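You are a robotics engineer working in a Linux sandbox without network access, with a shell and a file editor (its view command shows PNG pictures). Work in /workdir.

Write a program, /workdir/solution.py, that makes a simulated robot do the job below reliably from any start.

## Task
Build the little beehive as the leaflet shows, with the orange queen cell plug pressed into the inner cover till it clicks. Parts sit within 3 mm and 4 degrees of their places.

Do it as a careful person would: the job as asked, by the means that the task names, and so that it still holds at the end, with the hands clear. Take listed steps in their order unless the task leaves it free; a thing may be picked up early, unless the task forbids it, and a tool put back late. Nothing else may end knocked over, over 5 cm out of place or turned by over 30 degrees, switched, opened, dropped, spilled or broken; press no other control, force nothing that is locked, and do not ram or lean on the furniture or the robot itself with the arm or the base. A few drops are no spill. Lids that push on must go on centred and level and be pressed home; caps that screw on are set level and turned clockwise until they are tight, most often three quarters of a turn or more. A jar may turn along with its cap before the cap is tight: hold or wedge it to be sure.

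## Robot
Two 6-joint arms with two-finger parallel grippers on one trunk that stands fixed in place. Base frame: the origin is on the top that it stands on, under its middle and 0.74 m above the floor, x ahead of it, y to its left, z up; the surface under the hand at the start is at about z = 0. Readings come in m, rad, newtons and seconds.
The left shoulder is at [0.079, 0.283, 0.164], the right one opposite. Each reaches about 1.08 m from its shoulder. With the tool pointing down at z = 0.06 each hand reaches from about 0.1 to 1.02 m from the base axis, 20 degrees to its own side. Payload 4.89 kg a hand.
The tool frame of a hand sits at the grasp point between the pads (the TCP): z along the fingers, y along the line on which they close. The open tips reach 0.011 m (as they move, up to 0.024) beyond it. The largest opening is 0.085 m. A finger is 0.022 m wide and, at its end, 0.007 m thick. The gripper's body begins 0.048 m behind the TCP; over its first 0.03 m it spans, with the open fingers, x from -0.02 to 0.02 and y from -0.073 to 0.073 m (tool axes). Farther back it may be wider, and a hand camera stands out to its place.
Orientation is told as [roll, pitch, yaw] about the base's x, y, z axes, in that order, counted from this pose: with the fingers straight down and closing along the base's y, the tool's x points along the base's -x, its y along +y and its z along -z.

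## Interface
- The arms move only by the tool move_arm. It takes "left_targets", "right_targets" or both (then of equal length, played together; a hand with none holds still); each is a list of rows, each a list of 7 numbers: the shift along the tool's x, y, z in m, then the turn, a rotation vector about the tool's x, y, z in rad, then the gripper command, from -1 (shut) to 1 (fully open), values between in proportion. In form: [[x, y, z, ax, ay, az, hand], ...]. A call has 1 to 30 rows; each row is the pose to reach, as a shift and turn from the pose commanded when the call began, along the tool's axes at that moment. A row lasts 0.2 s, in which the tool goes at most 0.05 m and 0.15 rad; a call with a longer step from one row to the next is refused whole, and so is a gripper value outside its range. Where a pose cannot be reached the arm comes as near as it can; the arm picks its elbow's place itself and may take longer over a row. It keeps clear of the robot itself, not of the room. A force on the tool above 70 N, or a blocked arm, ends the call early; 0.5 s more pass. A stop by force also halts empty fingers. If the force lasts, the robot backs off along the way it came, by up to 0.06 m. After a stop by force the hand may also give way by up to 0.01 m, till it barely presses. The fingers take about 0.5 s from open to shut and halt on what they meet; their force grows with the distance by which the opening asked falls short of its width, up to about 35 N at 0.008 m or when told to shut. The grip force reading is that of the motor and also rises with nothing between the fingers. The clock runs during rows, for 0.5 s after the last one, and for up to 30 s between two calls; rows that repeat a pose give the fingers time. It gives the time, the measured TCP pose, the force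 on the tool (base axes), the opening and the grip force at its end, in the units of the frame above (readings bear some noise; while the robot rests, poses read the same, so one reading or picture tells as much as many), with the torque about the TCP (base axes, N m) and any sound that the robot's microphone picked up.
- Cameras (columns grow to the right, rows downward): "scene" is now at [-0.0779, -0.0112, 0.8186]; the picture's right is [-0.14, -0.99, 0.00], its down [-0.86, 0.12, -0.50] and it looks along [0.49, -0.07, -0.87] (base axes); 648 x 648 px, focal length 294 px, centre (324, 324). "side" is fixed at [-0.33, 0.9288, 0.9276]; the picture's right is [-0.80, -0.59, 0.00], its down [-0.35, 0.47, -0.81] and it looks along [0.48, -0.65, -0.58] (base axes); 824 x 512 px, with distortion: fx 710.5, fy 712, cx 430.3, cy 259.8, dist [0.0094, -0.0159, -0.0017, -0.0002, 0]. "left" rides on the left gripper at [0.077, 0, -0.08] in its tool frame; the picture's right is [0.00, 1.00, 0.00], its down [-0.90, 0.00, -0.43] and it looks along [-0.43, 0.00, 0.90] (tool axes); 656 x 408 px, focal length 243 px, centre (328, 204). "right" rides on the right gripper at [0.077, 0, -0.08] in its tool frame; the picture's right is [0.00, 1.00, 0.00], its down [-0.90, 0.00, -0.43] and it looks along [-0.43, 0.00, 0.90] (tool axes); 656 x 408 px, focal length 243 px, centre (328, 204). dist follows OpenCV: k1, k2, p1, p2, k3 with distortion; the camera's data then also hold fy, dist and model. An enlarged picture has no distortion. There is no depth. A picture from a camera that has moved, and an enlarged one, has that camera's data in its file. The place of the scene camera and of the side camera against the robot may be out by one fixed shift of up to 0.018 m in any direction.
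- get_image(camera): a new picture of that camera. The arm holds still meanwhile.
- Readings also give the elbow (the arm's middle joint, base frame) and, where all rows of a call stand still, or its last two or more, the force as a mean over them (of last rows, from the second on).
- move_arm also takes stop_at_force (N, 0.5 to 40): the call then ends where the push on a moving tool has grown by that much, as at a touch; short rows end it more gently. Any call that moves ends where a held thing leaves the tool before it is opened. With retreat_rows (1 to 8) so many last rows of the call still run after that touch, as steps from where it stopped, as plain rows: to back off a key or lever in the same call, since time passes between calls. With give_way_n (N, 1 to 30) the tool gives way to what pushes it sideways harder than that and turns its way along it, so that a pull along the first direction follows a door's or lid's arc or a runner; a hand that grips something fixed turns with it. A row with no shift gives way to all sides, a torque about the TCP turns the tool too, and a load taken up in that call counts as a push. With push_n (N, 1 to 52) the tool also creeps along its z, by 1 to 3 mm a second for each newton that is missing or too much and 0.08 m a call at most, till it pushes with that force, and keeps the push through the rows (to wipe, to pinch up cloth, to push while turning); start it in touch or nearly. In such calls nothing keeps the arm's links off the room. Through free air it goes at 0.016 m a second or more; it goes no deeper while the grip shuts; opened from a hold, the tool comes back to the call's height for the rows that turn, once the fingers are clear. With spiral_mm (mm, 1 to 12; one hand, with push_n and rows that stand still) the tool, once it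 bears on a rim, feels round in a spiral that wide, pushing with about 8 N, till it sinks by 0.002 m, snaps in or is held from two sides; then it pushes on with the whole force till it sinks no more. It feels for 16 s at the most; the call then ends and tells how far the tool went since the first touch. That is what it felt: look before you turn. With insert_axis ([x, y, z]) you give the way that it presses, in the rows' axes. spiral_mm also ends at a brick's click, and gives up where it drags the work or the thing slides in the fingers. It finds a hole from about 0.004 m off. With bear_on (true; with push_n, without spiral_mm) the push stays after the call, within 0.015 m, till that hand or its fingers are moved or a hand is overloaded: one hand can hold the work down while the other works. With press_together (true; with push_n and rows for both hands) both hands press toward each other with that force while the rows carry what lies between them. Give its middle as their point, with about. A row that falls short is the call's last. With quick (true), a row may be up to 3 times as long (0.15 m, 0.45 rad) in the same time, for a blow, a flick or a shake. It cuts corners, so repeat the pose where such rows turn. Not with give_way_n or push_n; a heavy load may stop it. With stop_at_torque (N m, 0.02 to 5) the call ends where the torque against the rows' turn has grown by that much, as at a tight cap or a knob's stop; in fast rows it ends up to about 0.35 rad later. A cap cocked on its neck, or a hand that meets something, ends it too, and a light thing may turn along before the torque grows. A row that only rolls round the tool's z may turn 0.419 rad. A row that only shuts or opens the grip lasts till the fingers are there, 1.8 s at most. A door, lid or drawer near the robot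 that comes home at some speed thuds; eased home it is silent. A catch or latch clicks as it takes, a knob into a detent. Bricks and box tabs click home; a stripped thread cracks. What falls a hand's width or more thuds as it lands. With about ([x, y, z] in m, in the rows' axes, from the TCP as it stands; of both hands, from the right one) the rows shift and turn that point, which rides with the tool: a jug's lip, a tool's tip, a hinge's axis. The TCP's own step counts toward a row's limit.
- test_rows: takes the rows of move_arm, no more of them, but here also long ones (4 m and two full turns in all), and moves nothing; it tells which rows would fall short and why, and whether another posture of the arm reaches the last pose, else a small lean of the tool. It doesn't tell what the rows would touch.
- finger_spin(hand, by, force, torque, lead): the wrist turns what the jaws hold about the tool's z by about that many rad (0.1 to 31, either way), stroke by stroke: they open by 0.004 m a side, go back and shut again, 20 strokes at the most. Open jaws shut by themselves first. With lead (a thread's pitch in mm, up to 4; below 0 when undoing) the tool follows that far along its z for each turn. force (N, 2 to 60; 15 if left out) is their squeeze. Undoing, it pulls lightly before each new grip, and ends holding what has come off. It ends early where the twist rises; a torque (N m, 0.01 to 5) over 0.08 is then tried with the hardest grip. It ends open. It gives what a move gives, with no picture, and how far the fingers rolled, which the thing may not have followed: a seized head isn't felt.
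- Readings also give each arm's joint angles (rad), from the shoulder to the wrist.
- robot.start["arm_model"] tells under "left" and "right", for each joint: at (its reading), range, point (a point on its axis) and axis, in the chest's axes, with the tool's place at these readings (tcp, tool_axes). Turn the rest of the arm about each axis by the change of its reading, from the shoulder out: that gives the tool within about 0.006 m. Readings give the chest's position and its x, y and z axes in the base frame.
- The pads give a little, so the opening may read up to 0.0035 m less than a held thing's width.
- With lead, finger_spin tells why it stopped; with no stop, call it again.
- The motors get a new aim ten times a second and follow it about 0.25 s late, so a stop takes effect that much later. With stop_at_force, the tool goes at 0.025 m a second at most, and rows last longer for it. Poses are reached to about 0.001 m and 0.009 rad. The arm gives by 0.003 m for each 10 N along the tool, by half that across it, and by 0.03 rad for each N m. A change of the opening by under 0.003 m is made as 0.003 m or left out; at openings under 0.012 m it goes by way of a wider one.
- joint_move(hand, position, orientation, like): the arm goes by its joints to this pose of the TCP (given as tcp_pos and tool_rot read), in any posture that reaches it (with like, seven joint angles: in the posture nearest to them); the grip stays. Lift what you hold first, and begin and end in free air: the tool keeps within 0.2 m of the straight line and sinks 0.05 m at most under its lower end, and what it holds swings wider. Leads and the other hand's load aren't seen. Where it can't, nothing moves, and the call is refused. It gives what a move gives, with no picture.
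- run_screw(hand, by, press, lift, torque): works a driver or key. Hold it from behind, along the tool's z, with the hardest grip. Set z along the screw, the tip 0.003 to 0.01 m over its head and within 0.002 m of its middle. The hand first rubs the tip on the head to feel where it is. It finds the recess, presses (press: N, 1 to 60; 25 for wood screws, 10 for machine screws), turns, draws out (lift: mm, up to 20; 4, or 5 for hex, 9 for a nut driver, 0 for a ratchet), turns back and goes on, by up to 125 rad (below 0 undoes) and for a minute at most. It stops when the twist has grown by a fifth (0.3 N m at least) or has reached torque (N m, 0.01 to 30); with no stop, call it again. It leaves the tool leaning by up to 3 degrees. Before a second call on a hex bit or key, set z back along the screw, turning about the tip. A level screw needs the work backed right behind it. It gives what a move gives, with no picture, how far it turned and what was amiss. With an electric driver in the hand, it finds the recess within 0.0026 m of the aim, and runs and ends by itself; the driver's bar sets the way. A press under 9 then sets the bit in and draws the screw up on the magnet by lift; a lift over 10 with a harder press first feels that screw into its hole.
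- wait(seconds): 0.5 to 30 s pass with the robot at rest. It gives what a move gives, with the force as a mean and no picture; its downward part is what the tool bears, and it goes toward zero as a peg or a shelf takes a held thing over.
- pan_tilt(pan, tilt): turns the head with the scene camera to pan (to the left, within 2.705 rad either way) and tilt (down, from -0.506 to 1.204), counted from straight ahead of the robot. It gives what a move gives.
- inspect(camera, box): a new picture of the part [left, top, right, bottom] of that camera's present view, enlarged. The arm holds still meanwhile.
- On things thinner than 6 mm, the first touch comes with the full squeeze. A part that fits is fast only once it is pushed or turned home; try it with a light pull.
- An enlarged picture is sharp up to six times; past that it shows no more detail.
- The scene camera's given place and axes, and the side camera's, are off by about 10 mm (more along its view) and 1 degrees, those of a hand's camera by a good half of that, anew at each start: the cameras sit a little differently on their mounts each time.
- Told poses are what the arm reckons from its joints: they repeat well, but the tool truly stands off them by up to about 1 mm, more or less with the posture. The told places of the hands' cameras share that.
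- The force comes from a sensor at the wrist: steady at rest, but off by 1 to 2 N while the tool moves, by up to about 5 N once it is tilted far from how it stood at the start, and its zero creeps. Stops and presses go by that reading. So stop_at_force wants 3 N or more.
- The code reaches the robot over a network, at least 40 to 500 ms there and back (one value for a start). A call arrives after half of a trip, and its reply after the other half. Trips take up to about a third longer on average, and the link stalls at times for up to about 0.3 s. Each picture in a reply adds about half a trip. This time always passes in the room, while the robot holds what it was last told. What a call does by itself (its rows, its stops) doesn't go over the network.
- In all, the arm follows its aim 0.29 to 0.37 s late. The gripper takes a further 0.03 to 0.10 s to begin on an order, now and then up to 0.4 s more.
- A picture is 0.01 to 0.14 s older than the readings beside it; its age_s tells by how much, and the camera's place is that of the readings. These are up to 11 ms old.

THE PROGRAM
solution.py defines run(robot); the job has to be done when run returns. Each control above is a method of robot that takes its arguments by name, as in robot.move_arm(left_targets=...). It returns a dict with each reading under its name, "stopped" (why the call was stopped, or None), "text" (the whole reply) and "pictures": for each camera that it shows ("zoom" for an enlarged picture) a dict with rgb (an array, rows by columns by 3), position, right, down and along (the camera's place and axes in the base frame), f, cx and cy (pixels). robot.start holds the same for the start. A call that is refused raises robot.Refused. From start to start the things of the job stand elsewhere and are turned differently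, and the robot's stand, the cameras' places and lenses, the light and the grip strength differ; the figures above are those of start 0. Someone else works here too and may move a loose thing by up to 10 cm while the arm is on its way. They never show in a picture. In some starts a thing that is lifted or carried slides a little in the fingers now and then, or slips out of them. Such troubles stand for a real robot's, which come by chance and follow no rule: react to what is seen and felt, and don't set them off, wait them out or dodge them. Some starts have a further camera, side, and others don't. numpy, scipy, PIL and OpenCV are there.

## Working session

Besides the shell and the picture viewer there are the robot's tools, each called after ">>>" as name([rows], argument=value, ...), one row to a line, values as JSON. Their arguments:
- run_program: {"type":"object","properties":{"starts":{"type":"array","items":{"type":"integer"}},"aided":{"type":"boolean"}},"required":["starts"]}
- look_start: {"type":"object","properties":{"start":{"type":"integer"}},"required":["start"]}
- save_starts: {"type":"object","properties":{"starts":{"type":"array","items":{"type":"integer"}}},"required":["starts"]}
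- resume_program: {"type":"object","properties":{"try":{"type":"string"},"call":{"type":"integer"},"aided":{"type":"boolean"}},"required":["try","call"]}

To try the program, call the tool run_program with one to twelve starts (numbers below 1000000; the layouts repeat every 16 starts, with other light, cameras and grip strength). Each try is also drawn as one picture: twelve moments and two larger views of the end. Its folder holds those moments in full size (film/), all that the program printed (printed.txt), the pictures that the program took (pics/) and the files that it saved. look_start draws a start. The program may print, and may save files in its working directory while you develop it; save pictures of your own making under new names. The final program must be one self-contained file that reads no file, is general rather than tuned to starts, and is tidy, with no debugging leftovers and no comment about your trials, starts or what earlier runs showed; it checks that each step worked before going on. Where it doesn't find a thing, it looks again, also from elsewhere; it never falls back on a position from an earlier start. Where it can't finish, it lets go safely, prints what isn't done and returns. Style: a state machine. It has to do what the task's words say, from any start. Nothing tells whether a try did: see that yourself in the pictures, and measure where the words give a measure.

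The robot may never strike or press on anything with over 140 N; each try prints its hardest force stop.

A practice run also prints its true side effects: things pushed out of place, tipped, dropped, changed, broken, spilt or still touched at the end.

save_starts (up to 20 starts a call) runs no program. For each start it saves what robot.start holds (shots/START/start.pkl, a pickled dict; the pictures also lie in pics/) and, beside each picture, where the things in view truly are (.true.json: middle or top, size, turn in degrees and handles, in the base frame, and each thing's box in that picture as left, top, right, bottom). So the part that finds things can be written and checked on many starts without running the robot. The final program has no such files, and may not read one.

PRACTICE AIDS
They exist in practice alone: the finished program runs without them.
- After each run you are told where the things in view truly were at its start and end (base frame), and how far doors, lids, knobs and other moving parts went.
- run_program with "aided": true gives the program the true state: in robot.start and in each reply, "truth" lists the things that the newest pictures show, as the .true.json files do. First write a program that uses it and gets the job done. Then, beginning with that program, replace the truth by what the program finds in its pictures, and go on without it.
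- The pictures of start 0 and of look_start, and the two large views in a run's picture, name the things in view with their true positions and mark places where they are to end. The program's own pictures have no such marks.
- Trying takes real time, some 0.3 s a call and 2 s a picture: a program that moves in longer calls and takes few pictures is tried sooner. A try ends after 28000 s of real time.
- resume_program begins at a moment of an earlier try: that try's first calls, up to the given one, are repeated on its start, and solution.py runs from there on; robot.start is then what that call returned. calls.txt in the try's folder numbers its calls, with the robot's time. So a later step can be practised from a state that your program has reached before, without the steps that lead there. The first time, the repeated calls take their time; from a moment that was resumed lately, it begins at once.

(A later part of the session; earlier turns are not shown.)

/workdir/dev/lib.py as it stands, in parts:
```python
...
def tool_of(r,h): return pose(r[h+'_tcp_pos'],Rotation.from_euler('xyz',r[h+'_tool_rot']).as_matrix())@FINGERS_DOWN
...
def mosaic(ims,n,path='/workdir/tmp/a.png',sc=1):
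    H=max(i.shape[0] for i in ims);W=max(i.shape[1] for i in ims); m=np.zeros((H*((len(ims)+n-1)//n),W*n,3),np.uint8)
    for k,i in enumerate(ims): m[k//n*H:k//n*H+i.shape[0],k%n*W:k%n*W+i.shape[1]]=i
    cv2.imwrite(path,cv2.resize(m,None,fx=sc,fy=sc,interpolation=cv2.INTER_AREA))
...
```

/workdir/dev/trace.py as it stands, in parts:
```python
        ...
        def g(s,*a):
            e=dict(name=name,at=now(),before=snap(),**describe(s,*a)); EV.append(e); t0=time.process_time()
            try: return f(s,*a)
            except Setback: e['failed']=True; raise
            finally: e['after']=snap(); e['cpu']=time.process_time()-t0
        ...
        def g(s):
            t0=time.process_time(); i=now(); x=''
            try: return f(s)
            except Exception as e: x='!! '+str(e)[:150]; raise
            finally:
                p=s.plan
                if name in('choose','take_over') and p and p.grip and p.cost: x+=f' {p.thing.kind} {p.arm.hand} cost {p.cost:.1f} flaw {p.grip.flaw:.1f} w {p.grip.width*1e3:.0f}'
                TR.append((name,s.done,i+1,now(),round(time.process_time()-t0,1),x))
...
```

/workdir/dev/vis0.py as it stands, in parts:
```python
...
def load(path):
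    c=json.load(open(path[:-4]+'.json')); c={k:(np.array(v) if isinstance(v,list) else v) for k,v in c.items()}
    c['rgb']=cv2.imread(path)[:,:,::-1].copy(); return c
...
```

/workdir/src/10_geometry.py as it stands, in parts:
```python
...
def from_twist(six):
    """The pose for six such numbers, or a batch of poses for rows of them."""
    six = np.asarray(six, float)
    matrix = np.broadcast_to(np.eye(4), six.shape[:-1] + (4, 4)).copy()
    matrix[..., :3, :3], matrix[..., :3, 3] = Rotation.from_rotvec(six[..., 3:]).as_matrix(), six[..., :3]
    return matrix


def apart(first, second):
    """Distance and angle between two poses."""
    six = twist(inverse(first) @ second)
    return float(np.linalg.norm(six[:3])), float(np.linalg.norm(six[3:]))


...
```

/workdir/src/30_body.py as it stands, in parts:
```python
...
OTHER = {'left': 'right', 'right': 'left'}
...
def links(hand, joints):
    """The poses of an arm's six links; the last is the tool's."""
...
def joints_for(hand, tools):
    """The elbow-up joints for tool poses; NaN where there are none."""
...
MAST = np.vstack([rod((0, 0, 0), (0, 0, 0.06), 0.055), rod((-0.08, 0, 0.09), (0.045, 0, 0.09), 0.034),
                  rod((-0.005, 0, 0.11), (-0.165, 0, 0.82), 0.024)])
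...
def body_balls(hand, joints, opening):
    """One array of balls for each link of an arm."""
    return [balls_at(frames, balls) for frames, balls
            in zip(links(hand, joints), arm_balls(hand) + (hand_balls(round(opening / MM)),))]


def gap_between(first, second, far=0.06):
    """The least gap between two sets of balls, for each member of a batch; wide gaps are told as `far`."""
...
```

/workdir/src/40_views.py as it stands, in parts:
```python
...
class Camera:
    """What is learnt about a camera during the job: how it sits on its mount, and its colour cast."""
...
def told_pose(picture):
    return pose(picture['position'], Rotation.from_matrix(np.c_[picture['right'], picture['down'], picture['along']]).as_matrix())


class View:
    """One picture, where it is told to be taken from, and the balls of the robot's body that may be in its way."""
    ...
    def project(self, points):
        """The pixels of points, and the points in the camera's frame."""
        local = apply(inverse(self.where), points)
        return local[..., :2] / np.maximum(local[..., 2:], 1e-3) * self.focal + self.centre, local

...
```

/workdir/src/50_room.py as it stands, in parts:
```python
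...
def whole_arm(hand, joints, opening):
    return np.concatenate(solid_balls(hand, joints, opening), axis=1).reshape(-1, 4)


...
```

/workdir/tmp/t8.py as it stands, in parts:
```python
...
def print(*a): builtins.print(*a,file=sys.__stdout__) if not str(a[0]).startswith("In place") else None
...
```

```bash
cd /workdir && cat dev/ev.py dev/sub.py; cat > tmp/p1.py <<'E'
import pickle,glob,sys
for d in sorted(glob.glob('runs/012_start*')):
    E=pickle.load(open(d+'/events.pkl','rb'))
    print(d.split('start')[1],' '.join(t[0]+('['+t[5].replace(' plug','').replace('cost ','').replace('flaw ','f')[:60]+']' if t[5] else '') for t in E['TR'] if t[1]==9)[:900])
E
python tmp/p1.py
```

```text
# ev.py run_dir [tr|ev] [from step]: analysis of a recorded run against the truth
exec(open('/workdir/dev/lib.py').read())
class Run:
        s.path=path; s.L=pickle.load(open(path+'/log.pkl','rb')); d=pickle.load(open(path+'/events.pkl','rb')); s.EV,s.VS,s.TR=d['EV'],d['VS'],d['TR']
        s.cams={n:Camera(n,pic(s.L[0][2]['pictures'][n])) for n in('scene','left','right')}
    def setup(s,snap):
        for n,c in s.cams.items(): c.fix=snap['fix'][n].copy(); c.table_colour=snap['cast'][n]
        things=[Thing(k,w.copy()) for k,w in snap['things']]
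        for t in things:
            if t.kind=='floor': t.shape=hive_shape(STEPS[:snap['done']])
        return things
    def view(s,i):
        name,told,body=s.VS[i]; c=list(s.L[i][2]['pictures'].values())[0]
        v=View(s.cams[name],pic(c),told,body.astype(float)); v.idx=i; return v
    def truth(s,idxs):
        T={}
        for i in idxs:
            tr=s.L[i][2].get('truth') or []
            if isinstance(tr,dict): tr=tr.get('things',tr)
            for t in tr: T[(t['name'],tuple(np.round(t['centre'],2)))]=t
        return list(T.values())
if __name__=='__main__':
    r=Run(sys.argv[1]); mode=sys.argv[2] if len(sys.argv)>2 else 'tr'; lo=int(sys.argv[3]) if len(sys.argv)>3 else 0; hi=int(sys.argv[4]) if len(sys.argv)>4 else 99
    if mode=='tr':
        line='';last=None; normal='choose choose reach grasp lift carry align lower release check'.split()
        by=collections.defaultdict(list)
        for x in r.TR: by[x[1]].append(x)
        r.TR=[x for d in by for x in by[d] if len(sys.argv)>3 or len(by[d])>12+3*(d==9) or any('!!' in y[5] or y[4]>6 for y in by[d] if y[0]!='get_bearings')]
        for n,d,a,b,cpu,x in r.TR:
            if not lo<=d<=hi: continue
            if d!=last: print(line); line=f'[{d}]'; last=d
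            line+=f' {n}:{a}'+(f'({cpu}s)' if cpu>1.5 else '')+(f'<{x.strip()}>' if x else '')
        print(line)
    else:
        for j,e in enumerate(r.EV):
            if not lo<=e['before']['done']<=hi: continue
            T=r.truth(e['views']); A=r.setup(e['after']); B=r.setup(e['before'])
            cams=''.join(r.VS[i][0][0] for i in e['views'])
            if e['name']=='measure':
                k=e['k']; t=A[k]; V=[r.view(i) for i in e['views']]; ag=Agreement(t,V,[o for o in A if o is not t])
                print(j,e['at'],t.kind,cams,'FAILED' if e.get('failed') else '','err',against_truth(t,T),'was',np.round(against_truth(B[k],T),1) if T and against_truth(B[k],T) is not None else None,'e%.2f c%.2f s%.2f'%(ag.edges,ag.colours,ag.shown))
            elif e['name']=='locate_hive' and mode=='all':
                t=[t for t in A if t.kind=='floor'][0]; print(j,e['at'],'hive',cams,'FAILED' if e.get('failed') else '',against_truth(Thing('floor',t.where),T))
            elif e['name']=='_take_stock':
                print(j,e['at'],'stock',cams,'cpu %.1f'%e['cpu'],collections.Counter(t.kind for t in A).total())
                if mode=='all':
                    V=[r.view(i) for i in e['views']]
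                    for t in A:
                        if t.kind in RACKS or t.kind=='floor': continue
                        ag=Agreement(t,V,[o for o in A if o is not t]); print('    ',t.kind,against_truth(t,T),'e%.2f c%.2f s%.2f'%(ag.edges,ag.colours,ag.shown))
def sub(f,a,b,n=1):
    f='/workdir/src/'+f if not f.startswith('/') else f
    import glob
    f=glob.glob(f+'*')[0]
    s=open(f).read(); assert s.count(a)>=1,(f,a); assert n==0 or s.count(a)==1,('many',f,a); open(f,'w').write(s.replace(a,b))
101 choose choose[ left 5.7 f2.5 w 10] reach choose[ left 5.7 f2.5 w 10] reach grasp[!! the fingers did not close on the queen cell] recover choose[ right 1.9 f0.5 w 22] reach grasp lift carry align lower release check choose press check[!! the is not where it was] recover choose[!! the queen cell is not to be seen] recover choose[!! the queen cell is not to be seen] recover choose[!! the queen cell is not to be seen] recover choose[!! the queen cell is not to be seen] recover choose[!! the queen cell is not to be seen] recover choose[!! the queen cell is not to be seen] give_up
102 choose choose[ right 0.2 f0.0 w 22] reach grasp lift carry align lower release check choose press check
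103 choose choose[ right 0.5 f0.2 w 22] reach grasp lift carry align lower release check choose press check
104 choose choose[ right 0.4 f0.0 w 22] reach grasp lift carry align lower release check choose press check
105 choose choose[ left 0.6 f0.2 w 22] reach grasp lift carry align lower release check choose press check
107 choose choose[ left 3.3 f0.5 w 22] reach[!! the left arm finds no way] recover choose[ left 4.2 f0.5 w 22] reach[!! the left arm finds no way] recover choose[ right 6.9 f2.0 w 10] reach grasp[!! the fingers did not close on the queen cell] recover choose[ right 6.8 f3.0 w 10] reach[!! the is not where it was] recover choose[ right 6.8 f3.0 w 10] reach[!! the is not where it was] recover choose[ right 6.3 f2.5 w 10] reach choose[ right 6.8 f2.5 w 10] reach[!! the is not where it was] recover choose[ right 6.3 f2.5 w 10] reach choose[ right 6.3 f2.5 w 10] reach grasp[!! the fingers did not close on the queen cell] recover choose[ right 6.6 f2.5 w 10] reach[!! the is not where it was] give_up
108 choose choose[ right 0.4 f0.0 w 22] reach grasp lift carry align lower release check choose press check
109 choose choose[ right 0.2 f0.0 w 22] reach grasp lift carry align lower release check choose press check choose[ left -10.3 f0.5 w 22] reach grasp lift carry align[!! the hive is not where it was] recover carry align lower release check[!! the is not where it was] recover choose[!! the queen cell is not to be seen] recover choose[!! the queen cell is not to be seen] recover choose[!! the queen cell is not to be seen] recover choose[!! the queen cell is not to be seen] recover choose[!! the queen cell is not to be seen] recover choose[!! the queen cell is not to be seen] give_up
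110 choose choose[ right 0.6 f0.2 w 22] reach grasp lift carry[!! the has slipped out of the right hand] recover choose[ right 5.7 f2.5 w 10] reach choose[ right 6.1 f2.5 w 10] reach choose[ right 5.7 f2.5 w 10] reach choose[ right 5.7 f2.5 w 10] reach choose[ right 6.1 f2.5 w 10] reach choose[ right 5.9 f2.5 w 10] reach choose[ right 5.8 f2.5 w 10] reach grasp lift carry offer take_over[ left 0.1 f0.0 w 22] reach grasp carry align lower release check choose press check choose[ right -10.8 f0.5 w 22] reach
96 choose choose[ right 0.7 f0.2 w 22] reach grasp lift carry align lower release check choose press check
97 choose choose[ left 7.2 f2.0 w 10] reach grasp[!! the fingers did not close on the queen cell] recover choose[ left 1.8 f0.5 w 22] reach grasp lift carry align lower release check choose press check
98 choose choose[ left 0.9 f0.5 w 22] reach grasp lift carry align lower release check choose press check
```

```bash
cd /workdir && cat dev/lib.py | head -60; cat > tmp/p2.py <<'E'
exec(open('dev/lib.py').read())
import json,glob
for n in [0,1,2,3,4,5,6,7,8,9,10,11,12,13,14,15,16,17,20,21,25,29,32,36,41,57]:
    f=glob.glob(f'shots/{n}/pics/*scene.true.json')
    T=json.load(open(f[0])); T=T.get('things',T) if isinstance(T,dict) else T
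    h=[t for t in T if 'hive' in t['name'] or 'floor' in t['name']]
    print(n,[ (t['name'],np.round(t['centre'],3).tolist(),t.get('turn_deg',t.get('yaw'))) for t in h][:1], 'side' if glob.glob(f'shots/{n}/pics/*side.png') else '')
E
python tmp/p2.py
```

```text
# dev: load final modules + helpers to read logs
import pickle,glob,sys,time,os
_upto=globals().get('UPTO','99')
for _f in sorted(glob.glob('/workdir/src/*.py')):
    if os.path.basename(_f)[:2]<=_upto: exec(compile(open(_f).read(),_f,'exec'))
np.set_printoptions(precision=2,suppress=True,linewidth=200)
if 'Thing' not in globals():
    class Thing:
        def __init__(s,kind,where): s.kind=kind; s.shape=SHAPES.get(kind); s.where=where
def pic(c):
    c=dict(c); c['rgb']=cv2.imdecode(np.frombuffer(c['rgb'],np.uint8),1); return c
def tool_of(r,h): return pose(r[h+'_tcp_pos'],Rotation.from_euler('xyz',r[h+'_tool_rot']).as_matrix())@FINGERS_DOWN
def body_of(r): return np.vstack([b[0] for h in SIDES for b in body_balls(h,np.delete(r[h+'_joint angles'],2),r[h+'_width'])]+[MAST])
def log_views(path,cams):
    L=pickle.load(open(path+'/log.pkl','rb')); last={}; out={}
    for i,(n,kw,r) in enumerate(L):
        if 'left_tcp_pos' in r: last=r
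        if n in('get_image','inspect') and 'pictures' in r:
            out[i]=(lambda c=list(r['pictures'].values())[0],cam=kw['camera'],last=last: View(cams[cam],pic(c),body_of(last)),kw['camera'],last,r)
    return L,out
def draw(v,things,sc=1,col=(0,255,0)):
    im=cv2.resize(v.rgb,None,fx=sc,fy=sc,interpolation=cv2.INTER_CUBIC).copy()
    for t in things:
        e=Edges(v,t.shape,t.where,[o for o in things if o is not t],0.002,2000)
        for u in (e.pixels+0.5)*sc-0.5: cv2.circle(im,(int(round(u[0]*16)),int(round(u[1]*16))),8,col,-1,cv2.LINE_AA,4)
    return im[:,:,::-1]
def mosaic(ims,n,path='/workdir/tmp/a.png',sc=1):
    H=max(i.shape[0] for i in ims);W=max(i.shape[1] for i in ims); m=np.zeros((H*((len(ims)+n-1)//n),W*n,3),np.uint8)
    for k,i in enumerate(ims): m[k//n*H:k//n*H+i.shape[0],k%n*W:k%n*W+i.shape[1]]=i
    cv2.imwrite(path,cv2.resize(m,None,fx=sc,fy=sc,interpolation=cv2.INTER_AREA))
def six(T): return twist(T)*[1e3,1e3,1e3,1/DEG,1/DEG,1/DEG]
def shot_truth(s):
    import json
    T={}
    for f in glob.glob(f'/workdir/shots/{s}/pics/*.true.json'):
        j=json.load(open(f))
        for t in (j['things'] if isinstance(j,dict) else j): T[(t['name'],tuple(t['centre']))]=t
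    return list(T.values())
KINDS={'hive floor':'floor','blue side board':'side board','yellow entrance board':'entrance board','white vent board':'vent board','wax frame':'frame','fondant feeder':'feeder','inner cover':'cover','hive roof':'roof','queen cell plug':'plug','beehive leaflet':'leaflet'}
def true_things(T,maxtilt=2):
    out=[]
    for t in T:
        k=KINDS.get(t['name'])
        if k is None: continue
        if k=='plug': continue
        if t['tilt']>maxtilt: continue
        m=SHAPES[k].middle*[0,1,1] if k!='leaflet' else np.array([0,0,.1325])
        out.append(Thing(k,shift(*t['centre'])@turn(z=t['yaw']*DEG)@shift(*-m)))
    return out
def against_truth(t,T):
    """errors (mm of middle, deg of yaw or tilt) against the nearest true thing of that kind"""
    C=[x for x in T if KINDS.get(x['name'])==t.kind]
    if not C: return None
    m=t.middle if t.kind!='leaflet' else apply(t.where,[0,0,.1325])
    if t.kind=='plug': m=apply(t.where,[0,0,.021])
    x=min(C,key=lambda x:np.linalg.norm(np.array(x['centre'])-m)); e=(m-x['centre'])/MM
    tilt=math.acos(np.clip(t.where[2,2],-1,1))/DEG; per=360 if t.kind in('floor','cover') else 90 if t.kind=='cell block' else 180
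    dy=(yaw_of(t.where)/DEG-x['yaw']+per/2)%per-per/2 if x['tilt']<20 else 0
    return np.r_[e,dy,tilt-x['tilt']]
0 [('hive floor', [0.403, 0.01, 0.068], 85.0)] side
1 [('hive floor', [0.418, 0.192, 0.068], -106.0)] side
2 [('hive floor', [0.389, 0.011, 0.068], -84.0)] side
3 [('hive floor', [0.425, -0.006, 0.068], -90.0)] side
4 [('hive floor', [0.406, 0.01, 0.068], -85.0)] side
5 [('hive floor', [0.401, 0.017, 0.068], 97.0)] side
6 [('hive floor', [0.444, -0.094, 0.068], 115.0)] side
7 [('hive floor', [0.438, -0.132, 0.068], -92.0)] side
8 [('hive floor', [0.421, -0.133, 0.068], -91.0)] side
9 [('hive floor', [0.414, -0.035, 0.068], -178.0)] side
10 [('hive floor', [0.403, -0.132, 0.068], 173.0)] side
11 [('hive floor', [0.426, -0.196, 0.068], -78.0)] side
12 [('hive floor', [0.371, -0.127, 0.068], -81.0)] side
13 [('hive floor', [0.42, 0.015, 0.068], -101.0)] side
14 [('hive floor', [0.45, -0.002, 0.068], -162.0)] side
15 [('hive floor', [0.457, -0.106, 0.068], 104.0)] side
16 [('hive floor', [0.403, 0.01, 0.068], 85.0)] side
17 [('hive floor', [0.418, 0.192, 0.068], -106.0)] side
20 [('hive floor', [0.406, 0.01, 0.068], -85.0)] side
21 [('hive floor', [0.401, 0.017, 0.068], 97.0)] side
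25 [('hive floor', [0.414, -0.035, 0.068], -178.0)] side
29 [('hive floor', [0.42, 0.015, 0.068], -101.0)] side
32 [('hive floor', [0.403, 0.01, 0.068], 85.0)] side
36 [('hive floor', [0.406, 0.01, 0.068], -85.0)] side
41 [('hive floor', [0.414, -0.035, 0.068], -178.0)] side
57 [('hive floor', [0.414, -0.035, 0.068], -178.0)] side
```

```bash
cd /workdir && cat > tmp/p3.py <<'E'
exec(open('dev/lib.py').read())
ims=[]
for n,hy in [(1,.192),(11,-.196),(13,.015),(7,-.132),(6,-.094),(9,-.035)]:
    S=pickle.load(open(f'shots/{n}/start.pkl','rb')); p=S['pictures']['scene']
    v=View(Camera('scene',p),p,told_pose(p),np.zeros((0,4))); im=p['rgb'][:,:,::-1].copy()
    for dy,col in((-.8,(0,255,0)),(.8,(0,255,0)),(-.66,(0,0,255)),(.66,(0,0,255))):
        pts=np.array([[x,hy+dy,0] for x in np.arange(-.1,.85,.02)]); px,l=v.project(pts)
        for u in px: cv2.circle(im,(int(u[0]),int(u[1])),1,col,-1)
    ims.append(im)
mosaic(ims,3,sc=0.8)
E
python tmp/p3.py
```

```text
(no output)
```

View /workdir/tmp/a.png

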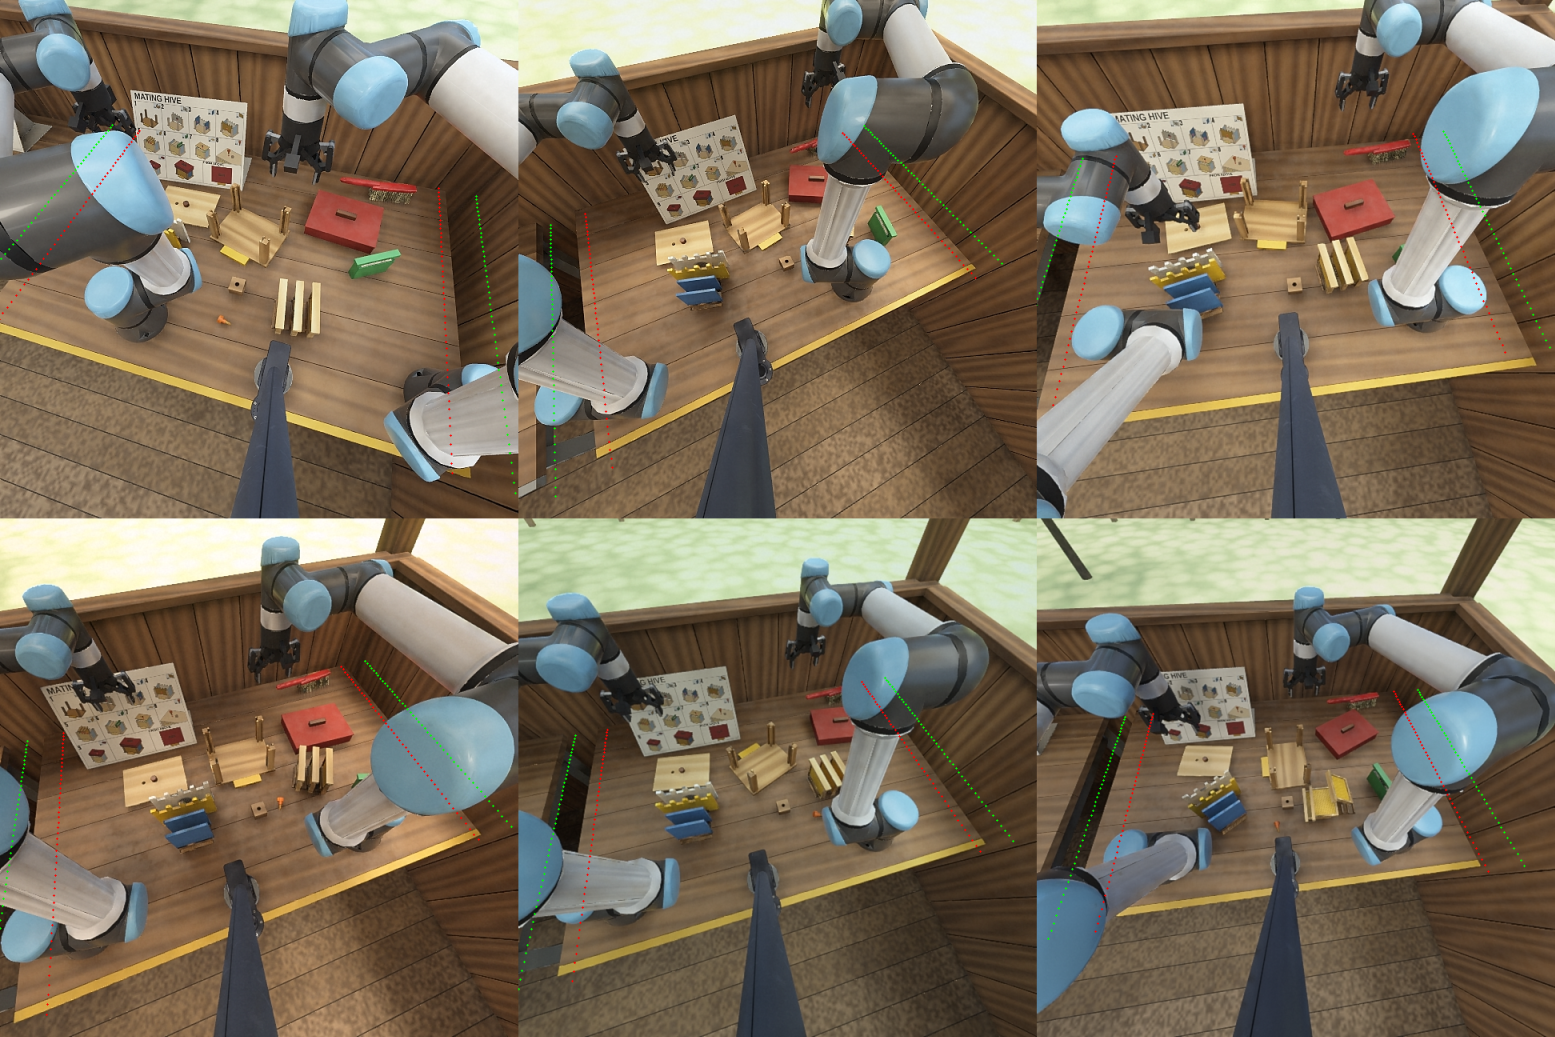

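```bash
cd /workdir && cat > tmp/p4.py <<'E'
exec(open('dev/lib.py').read())
for d in sorted(glob.glob('runs/01[12]_start*')):
    L=pickle.load(open(d+'/log.pkl','rb')); last=L[0][2]
    for i,(n,kw,r) in enumerate(L):
        if n=='move_arm' and 'refused' not in r:
            h='left' if 'left_targets' in kw else 'right'
            rows=np.array(kw[h+'_targets']); goal=tool_of(last,h)@from_twist(rows[-1,:6]); ds,an=apart(goal,tool_of(r,h))
            if (ds>0.008 or an>0.04) and not (r['stopped'] and 'as much as' in r['stopped']):
                print(d[5:],i,h,len(rows),'%.3f %.3f'%(ds,an),np.delete(last[h+'_joint angles'],2),np.delete(r[h+'_joint angles'],2),joints_for(h,goal)[0],r['stopped'])
                print('     ',[l[:230] for l in r['text'].split('\n') if not l.startswith(('left_','right_','time','chest','head'))][:3])
        if 'refused' in r: print(d,i,r['refused'][:200])
        if 'left_tcp_pos' in r: last=r
E
python tmp/p4.py
```

```text
012_start104 149 left 7 0.032 0.030 [ 0.8  -0.28  1.98  1.7   1.57 -0.56] [ 0.84  0.23  1.45  1.68  1.57 -0.72] [ 0.85  0.31  1.38  1.69  1.57 -0.75] stopped in row 6 (left hand): the held thing left the tool; the commanded pose is now the measured one
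      ["left joints allow a turn about the tool's z of: [2.269, -3.665]", 'heard: thud', 'stopped in row 6 (left hand): the held thing left the tool; the commanded pose is now the measured one']
012_start104 335 left 10 0.070 0.000 [ 0.31  0.21  2.24  2.44  1.56 -0.28] [ 0.3   0.01  2.12  2.13  1.56 -0.28] [ 0.31 -0.07  2.    1.93  1.56 -0.27] stopped in row 7 (left hand): the held thing left the tool; the commanded pose is now the measured one
      ["left joints allow a turn about the tool's z of: [2.793, -3.316]", 'stopped in row 7 (left hand): the held thing left the tool; the commanded pose is now the measured one']
012_start107 318 right 10 0.008 0.005 [ 0.22 -0.48  2.71  2.19  1.81 -1.4 ] [ 0.2  -0.38  2.77  2.36  1.82 -1.42] [ 0.19 -0.35  2.79  2.41  1.82 -1.43] None
      ["right hand out of reach, approached as far as the arm can: row 9 (row 9: the arm would meet the robot's body; short by 0.005 m and 0.0 rad)", "right joints allow a turn about the tool's z of: [4.363, -1.571]"]
012_start108 145 left 10 0.012 0.000 [ 0.56 -0.53  2.64  2.36  1.48 -0.36] [ 0.56 -0.68  2.29  1.86  1.48 -0.36] [ 0.56 -0.69  2.27  1.83  1.48 -0.36] stopped in row 10 (left hand): the held thing left the tool; the commanded pose is now the measured one
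      ["left joints allow a turn about the tool's z of: [2.618, -3.316]", 'stopped in row 10 (left hand): the held thing left the tool; the commanded pose is now the measured one']
012_start108 490 left 10 0.096 0.000 [-0.02  0.1   2.37  2.47  1.57  1.61] [-0.02 -0.07  2.28  2.21  1.57  1.61] [-0.02 -0.2   2.11  1.91  1.57  1.61] stopped in row 6 (left hand): the held thing left the tool; the commanded pose is now the measured one
      ["left joints allow a turn about the tool's z of: [4.538, -1.396]", 'stopped in row 6 (left hand): the held thing left the tool; the commanded pose is now the measured one']
012_start109 97 right 10 0.082 0.286 [ 1.25 -0.5   2.34  1.77  2.31 -0.02] [ 1.36 -0.83  2.25  1.19  1.88  0.83] [ 1.37 -0.99  2.25  0.97  1.73  1.08] stopped in row 9 (right hand): the arm was blocked (forearm on something outside); the commanded pose is now the measured one
      ["right joints allow a turn about the tool's z of: [2.094, -3.84]", 'the right forearm leant on something, up to 58 N', 'hardest press of base, trunk or arm so far: 39 N']
012_start109 146 left 13 0.039 0.341 [ 0.36 -0.4   2.56  3.07  2.05 -1.31] [ 0.83 -0.25  2.4   2.78  2.55 -1.99] [ 0.96 -0.21  2.36  2.68  2.69 -2.18] None
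      ["left hand out of reach, approached as far as the arm can: row 10 (row 10: the arm would meet the robot's body; short by 0.01 m and 0.087 rad)", "left joints allow a turn about the tool's z of: [1.047, -4.887]", 'hardest press of base, trunk or arm so far: 39 N']
012_start110 231 right 11 0.141 1.021 [-0.01 -0.64  2.21  1.57  1.58  0.28] [ 0.09 -0.51  2.12  1.61  1.58 -0.  ] [ 0.36 -0.16  1.86  1.7   1.57 -0.75] stopped in row 4 (right hand): the held thing left the tool; the commanded pose is now the measured one
      ["right joints allow a turn about the tool's z of: [2.967, -2.967]", 'heard: thud', 'stopped in row 4 (right hand): the held thing left the tool; the commanded pose is now the measured one']
012_start110 251 right 10 0.091 0.002 [-0.23 -0.33  2.71  2.42  1.52  0.17] [-0.23 -0.55  2.55  2.05  1.52  0.18] [-0.22 -0.64  2.34  1.75  1.53  0.18] stopped in row 6 (right hand): the held thing left the tool; the commanded pose is now the measured one
      ["right joints allow a turn about the tool's z of: [2.793, -3.142]", 'stopped in row 6 (right hand): the held thing left the tool; the commanded pose is now the measured one']
012_start110 427 right 12 0.076 0.593 [-0.09 -0.5   2.34  1.11  1.24  0.35] [ 0.04 -0.26  2.05  1.15  1.22 -0.4 ] [ 0.12 -0.1   1.85  1.19  1.21 -0.9 ] stopped in row 8 (right hand): the held thing left the tool; the commanded pose is now the measured one
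      ["right joints allow a turn about the tool's z of: [3.316, -2.618]", 'heard: thud', 'stopped in row 8 (right hand): the held thing left the tool; the commanded pose is now the measured one']
012_start98 79 left 12 0.034 0.604 [ 0.59 -0.99  2.38  1.4   1.88 -0.34] [ 0.47 -1.03  2.33  1.18  1.91 -1.22] [ 0.39 -1.05  2.29  1.02  1.93 -1.85] None
      ["left hand out of reach, approached as far as the arm can: row 7 (row 7: the arm would meet the robot's body; short by 0.005 m and 0.087 rad)", "left joints allow a turn about the tool's z of: [0.0, -2.269]"]
```

```bash
cd /workdir && cat > tmp/p5.py <<'E'
exec(open('dev/lib.py').read())
names='base upper fore wrist flange grip'.split()
def gaps(h,j,w=0.085):
    B=dict(zip(names,body_balls(h,j,w))); B['cam']=B['grip'][:,B['grip'][0,:,3]==0.02]; B['barrel']=B['grip'][:,B['grip'][0,:,3]==0.042]; B['fing']=B['grip'][:,B['grip'][0,:,3]<0.0195]; B['mast']=MAST
    out={}
    for a in('wrist','flange','cam','barrel','fing'):
        for b in('base','upper','fore','mast'):
            if (a,b)in(('wrist','fore'),): continue
            out[a+'-'+b]=gap_between(B[a],B[b],0.15)
    out['upper-mast']=gap_between(B['upper'],MAST,0.15); out['fore-mast']=gap_between(B['fore'],MAST,0.15); out['fore-base']=gap_between(B['fore'],B['base'],0.15)
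    return out
J={'left':[],'right':[]}
for d in sorted(glob.glob('runs/01[12]_start*')):
    L=pickle.load(open(d+'/log.pkl','rb')); last=L[0][2]
    for i,(n,kw,r) in enumerate(L):
        if n=='move_arm' and 'refused' not in r:
            h='left' if 'left_targets' in kw else 'right'
            if 'out of reach' in r['text']:
                j=np.delete(r[h+'_joint angles'],2); g=gaps(h,j,r[h+'_width']); o=OTHER[h]
                print(d[5:],i,h,j,{k:round(float(v[0])*1e3) for k,v in g.items() if v[0]<0.07},'other',gap_between(whole_arm(h,j,0.085)[None],whole_arm(o,np.delete(r[o+'_joint angles'],2),0.085),0.2), [l[50:200] for l in r['text'].split('\n') if 'out of reach' in l])
            elif not r['stopped']:
                j=joints_for(h,tool_of(last,h)@from_twist(np.array(kw[h+'_targets'])[:,:6])); J[h].append(j[np.isfinite(j[:,0])])
        if 'left_tcp_pos' in r: last=r
for h in J:
    j=np.vstack(J[h]); G=collections.defaultdict(list)
    for part in np.array_split(j,len(j)//100):
        for k,v in gaps(h,part).items(): G[k].append(v)
    print(h,len(j),{k:round(float(np.concatenate(v).min())*1e3) for k,v in G.items()})
E
OMP_NUM_THREADS=1 python tmp/p5.py
```

```text
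012_start107 318 right [ 0.2  -0.38  2.77  2.36  1.82 -1.42] {'wrist-base': 24, 'wrist-upper': 22, 'fore-base': 25} other [0.06] ["arm can: row 9 (row 9: the arm would meet the robot's body; short by 0.005 m and 0.0 rad)"]
012_start109 146 left [ 0.83 -0.25  2.4   2.78  2.55 -1.99] {'flange-fore': 51, 'barrel-fore': 59, 'fing-fore': 53} other [0.1] ["rm can: row 10 (row 10: the arm would meet the robot's body; short by 0.01 m and 0.087 rad)"]
012_start97 136 left [-0.14 -1.03  2.76  1.95  2.14 -1.96] {'wrist-base': 22, 'wrist-upper': 29, 'flange-base': 59, 'barrel-base': 52, 'fing-base': 23, 'fing-upper': 69, 'fore-base': 25} other [0.2] ["rm can: row 8 (row 8: the arm would meet the robot's body; short by 0.003 m and 0.0 rad)"]
012_start97 404 left [ 0.74 -0.46  2.78  2.32  1.58  2.03] {'wrist-base': 22, 'wrist-upper': 22, 'fore-base': 23} other [0.06] ["rm can: row 9 (row 9: the arm would meet the robot's body; short by 0.005 m and 0.0 rad)"]
012_start98 79 left [ 0.47 -1.03  2.33  1.18  1.91 -1.22] {'fing-base': 21, 'fing-upper': 48} other [0.2] ["rm can: row 7 (row 7: the arm would meet the robot's body; short by 0.005 m and 0.087 rad)"]
left 14601 {'wrist-base': 22, 'wrist-upper': 22, 'wrist-mast': 25, 'flange-base': 59, 'flange-upper': 73, 'flange-fore': 51, 'flange-mast': 24, 'cam-base': 40, 'cam-upper': 50, 'cam-fore': 27, 'cam-mast': 17, 'barrel-base': 51, 'barrel-upper': 64, 'barrel-fore': 61, 'barrel-mast': 58, 'fing-base': 13, 'fing-upper': 30, 'fing-fore': 55, 'fing-mast': 20, 'upper-mast': 52, 'fore-mast': 39, 'fore-base': 23}
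right 14878 {'wrist-base': 22, 'wrist-upper': 22, 'wrist-mast': 31, 'flange-base': 46, 'flange-upper': 53, 'flange-fore': 31, 'flange-mast': 27, 'cam-base': 22, 'cam-upper': 36, 'cam-fore': 24, 'cam-mast': 19, 'barrel-base': 40, 'barrel-upper': 48, 'barrel-fore': 39, 'barrel-mast': 15, 'fing-base': 0, 'fing-upper': 15, 'fing-fore': 38, 'fing-mast': 10, 'upper-mast': 54, 'fore-mast': 32, 'fore-base': 24}
```

```bash
cd /workdir && python dev/ev.py runs/012_start109 tr 1 3 | cut -c1-900; cat > tmp/p6.py <<'E'
exec(open('dev/lib.py').read())
L=pickle.load(open('runs/012_start109/log.pkl','rb')); r=L[146][2]; print(r['left_width'],r['left_tcp_pos'],r['left_tool_rot'],r['right_tcp_pos'],np.delete(r['right_joint angles'],2))
for l in links('left',np.delete(r['left_joint angles'],2)): print(l[0,:3,3])
for l in links('right',np.delete(r['right_joint angles'],2)): print(l[0,:3,3])
E
python tmp/p6.py
```

```text
[1] choose:181 choose:181<side board left cost 1.8 flaw 0.4 w 8> reach:181 grasp:187 lift:191 carry:192 align:193 lower:198 release:200 check:202
[2] choose:206 choose:206<side board left cost 0.5 flaw 0.3 w 8> reach:206(5.5s) grasp:212 lift:216 carry:217 align:218 lower:223 release:225 check:227
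[3] choose:231 choose:231<entrance board left cost 0.3 flaw 0.0 w 8> reach:231(1.9s) grasp:240 lift:244 carry:245 align:246 lower:251 release:253 check:255
0.0851 [0.3682, 0.1831, 0.3087] [0.527, 1.019, -2.175] [0.3305, -0.2023, 0.2211] [ 0.7  -0.34  2.36  2.2   2.19  0.99]
[0.06 0.42 0.16]
[0.06 0.42 0.16]
[-0.01  0.5   0.58]
[0.21 0.26 0.36]
[0.17 0.11 0.42]
[0.37 0.18 0.31]
[ 0.06 -0.42  0.16]
[ 0.06 -0.42  0.16]
[-0.05 -0.51  0.56]
[ 0.22 -0.28  0.4 ]
[ 0.21 -0.12  0.41]
[ 0.33 -0.2   0.22]
```

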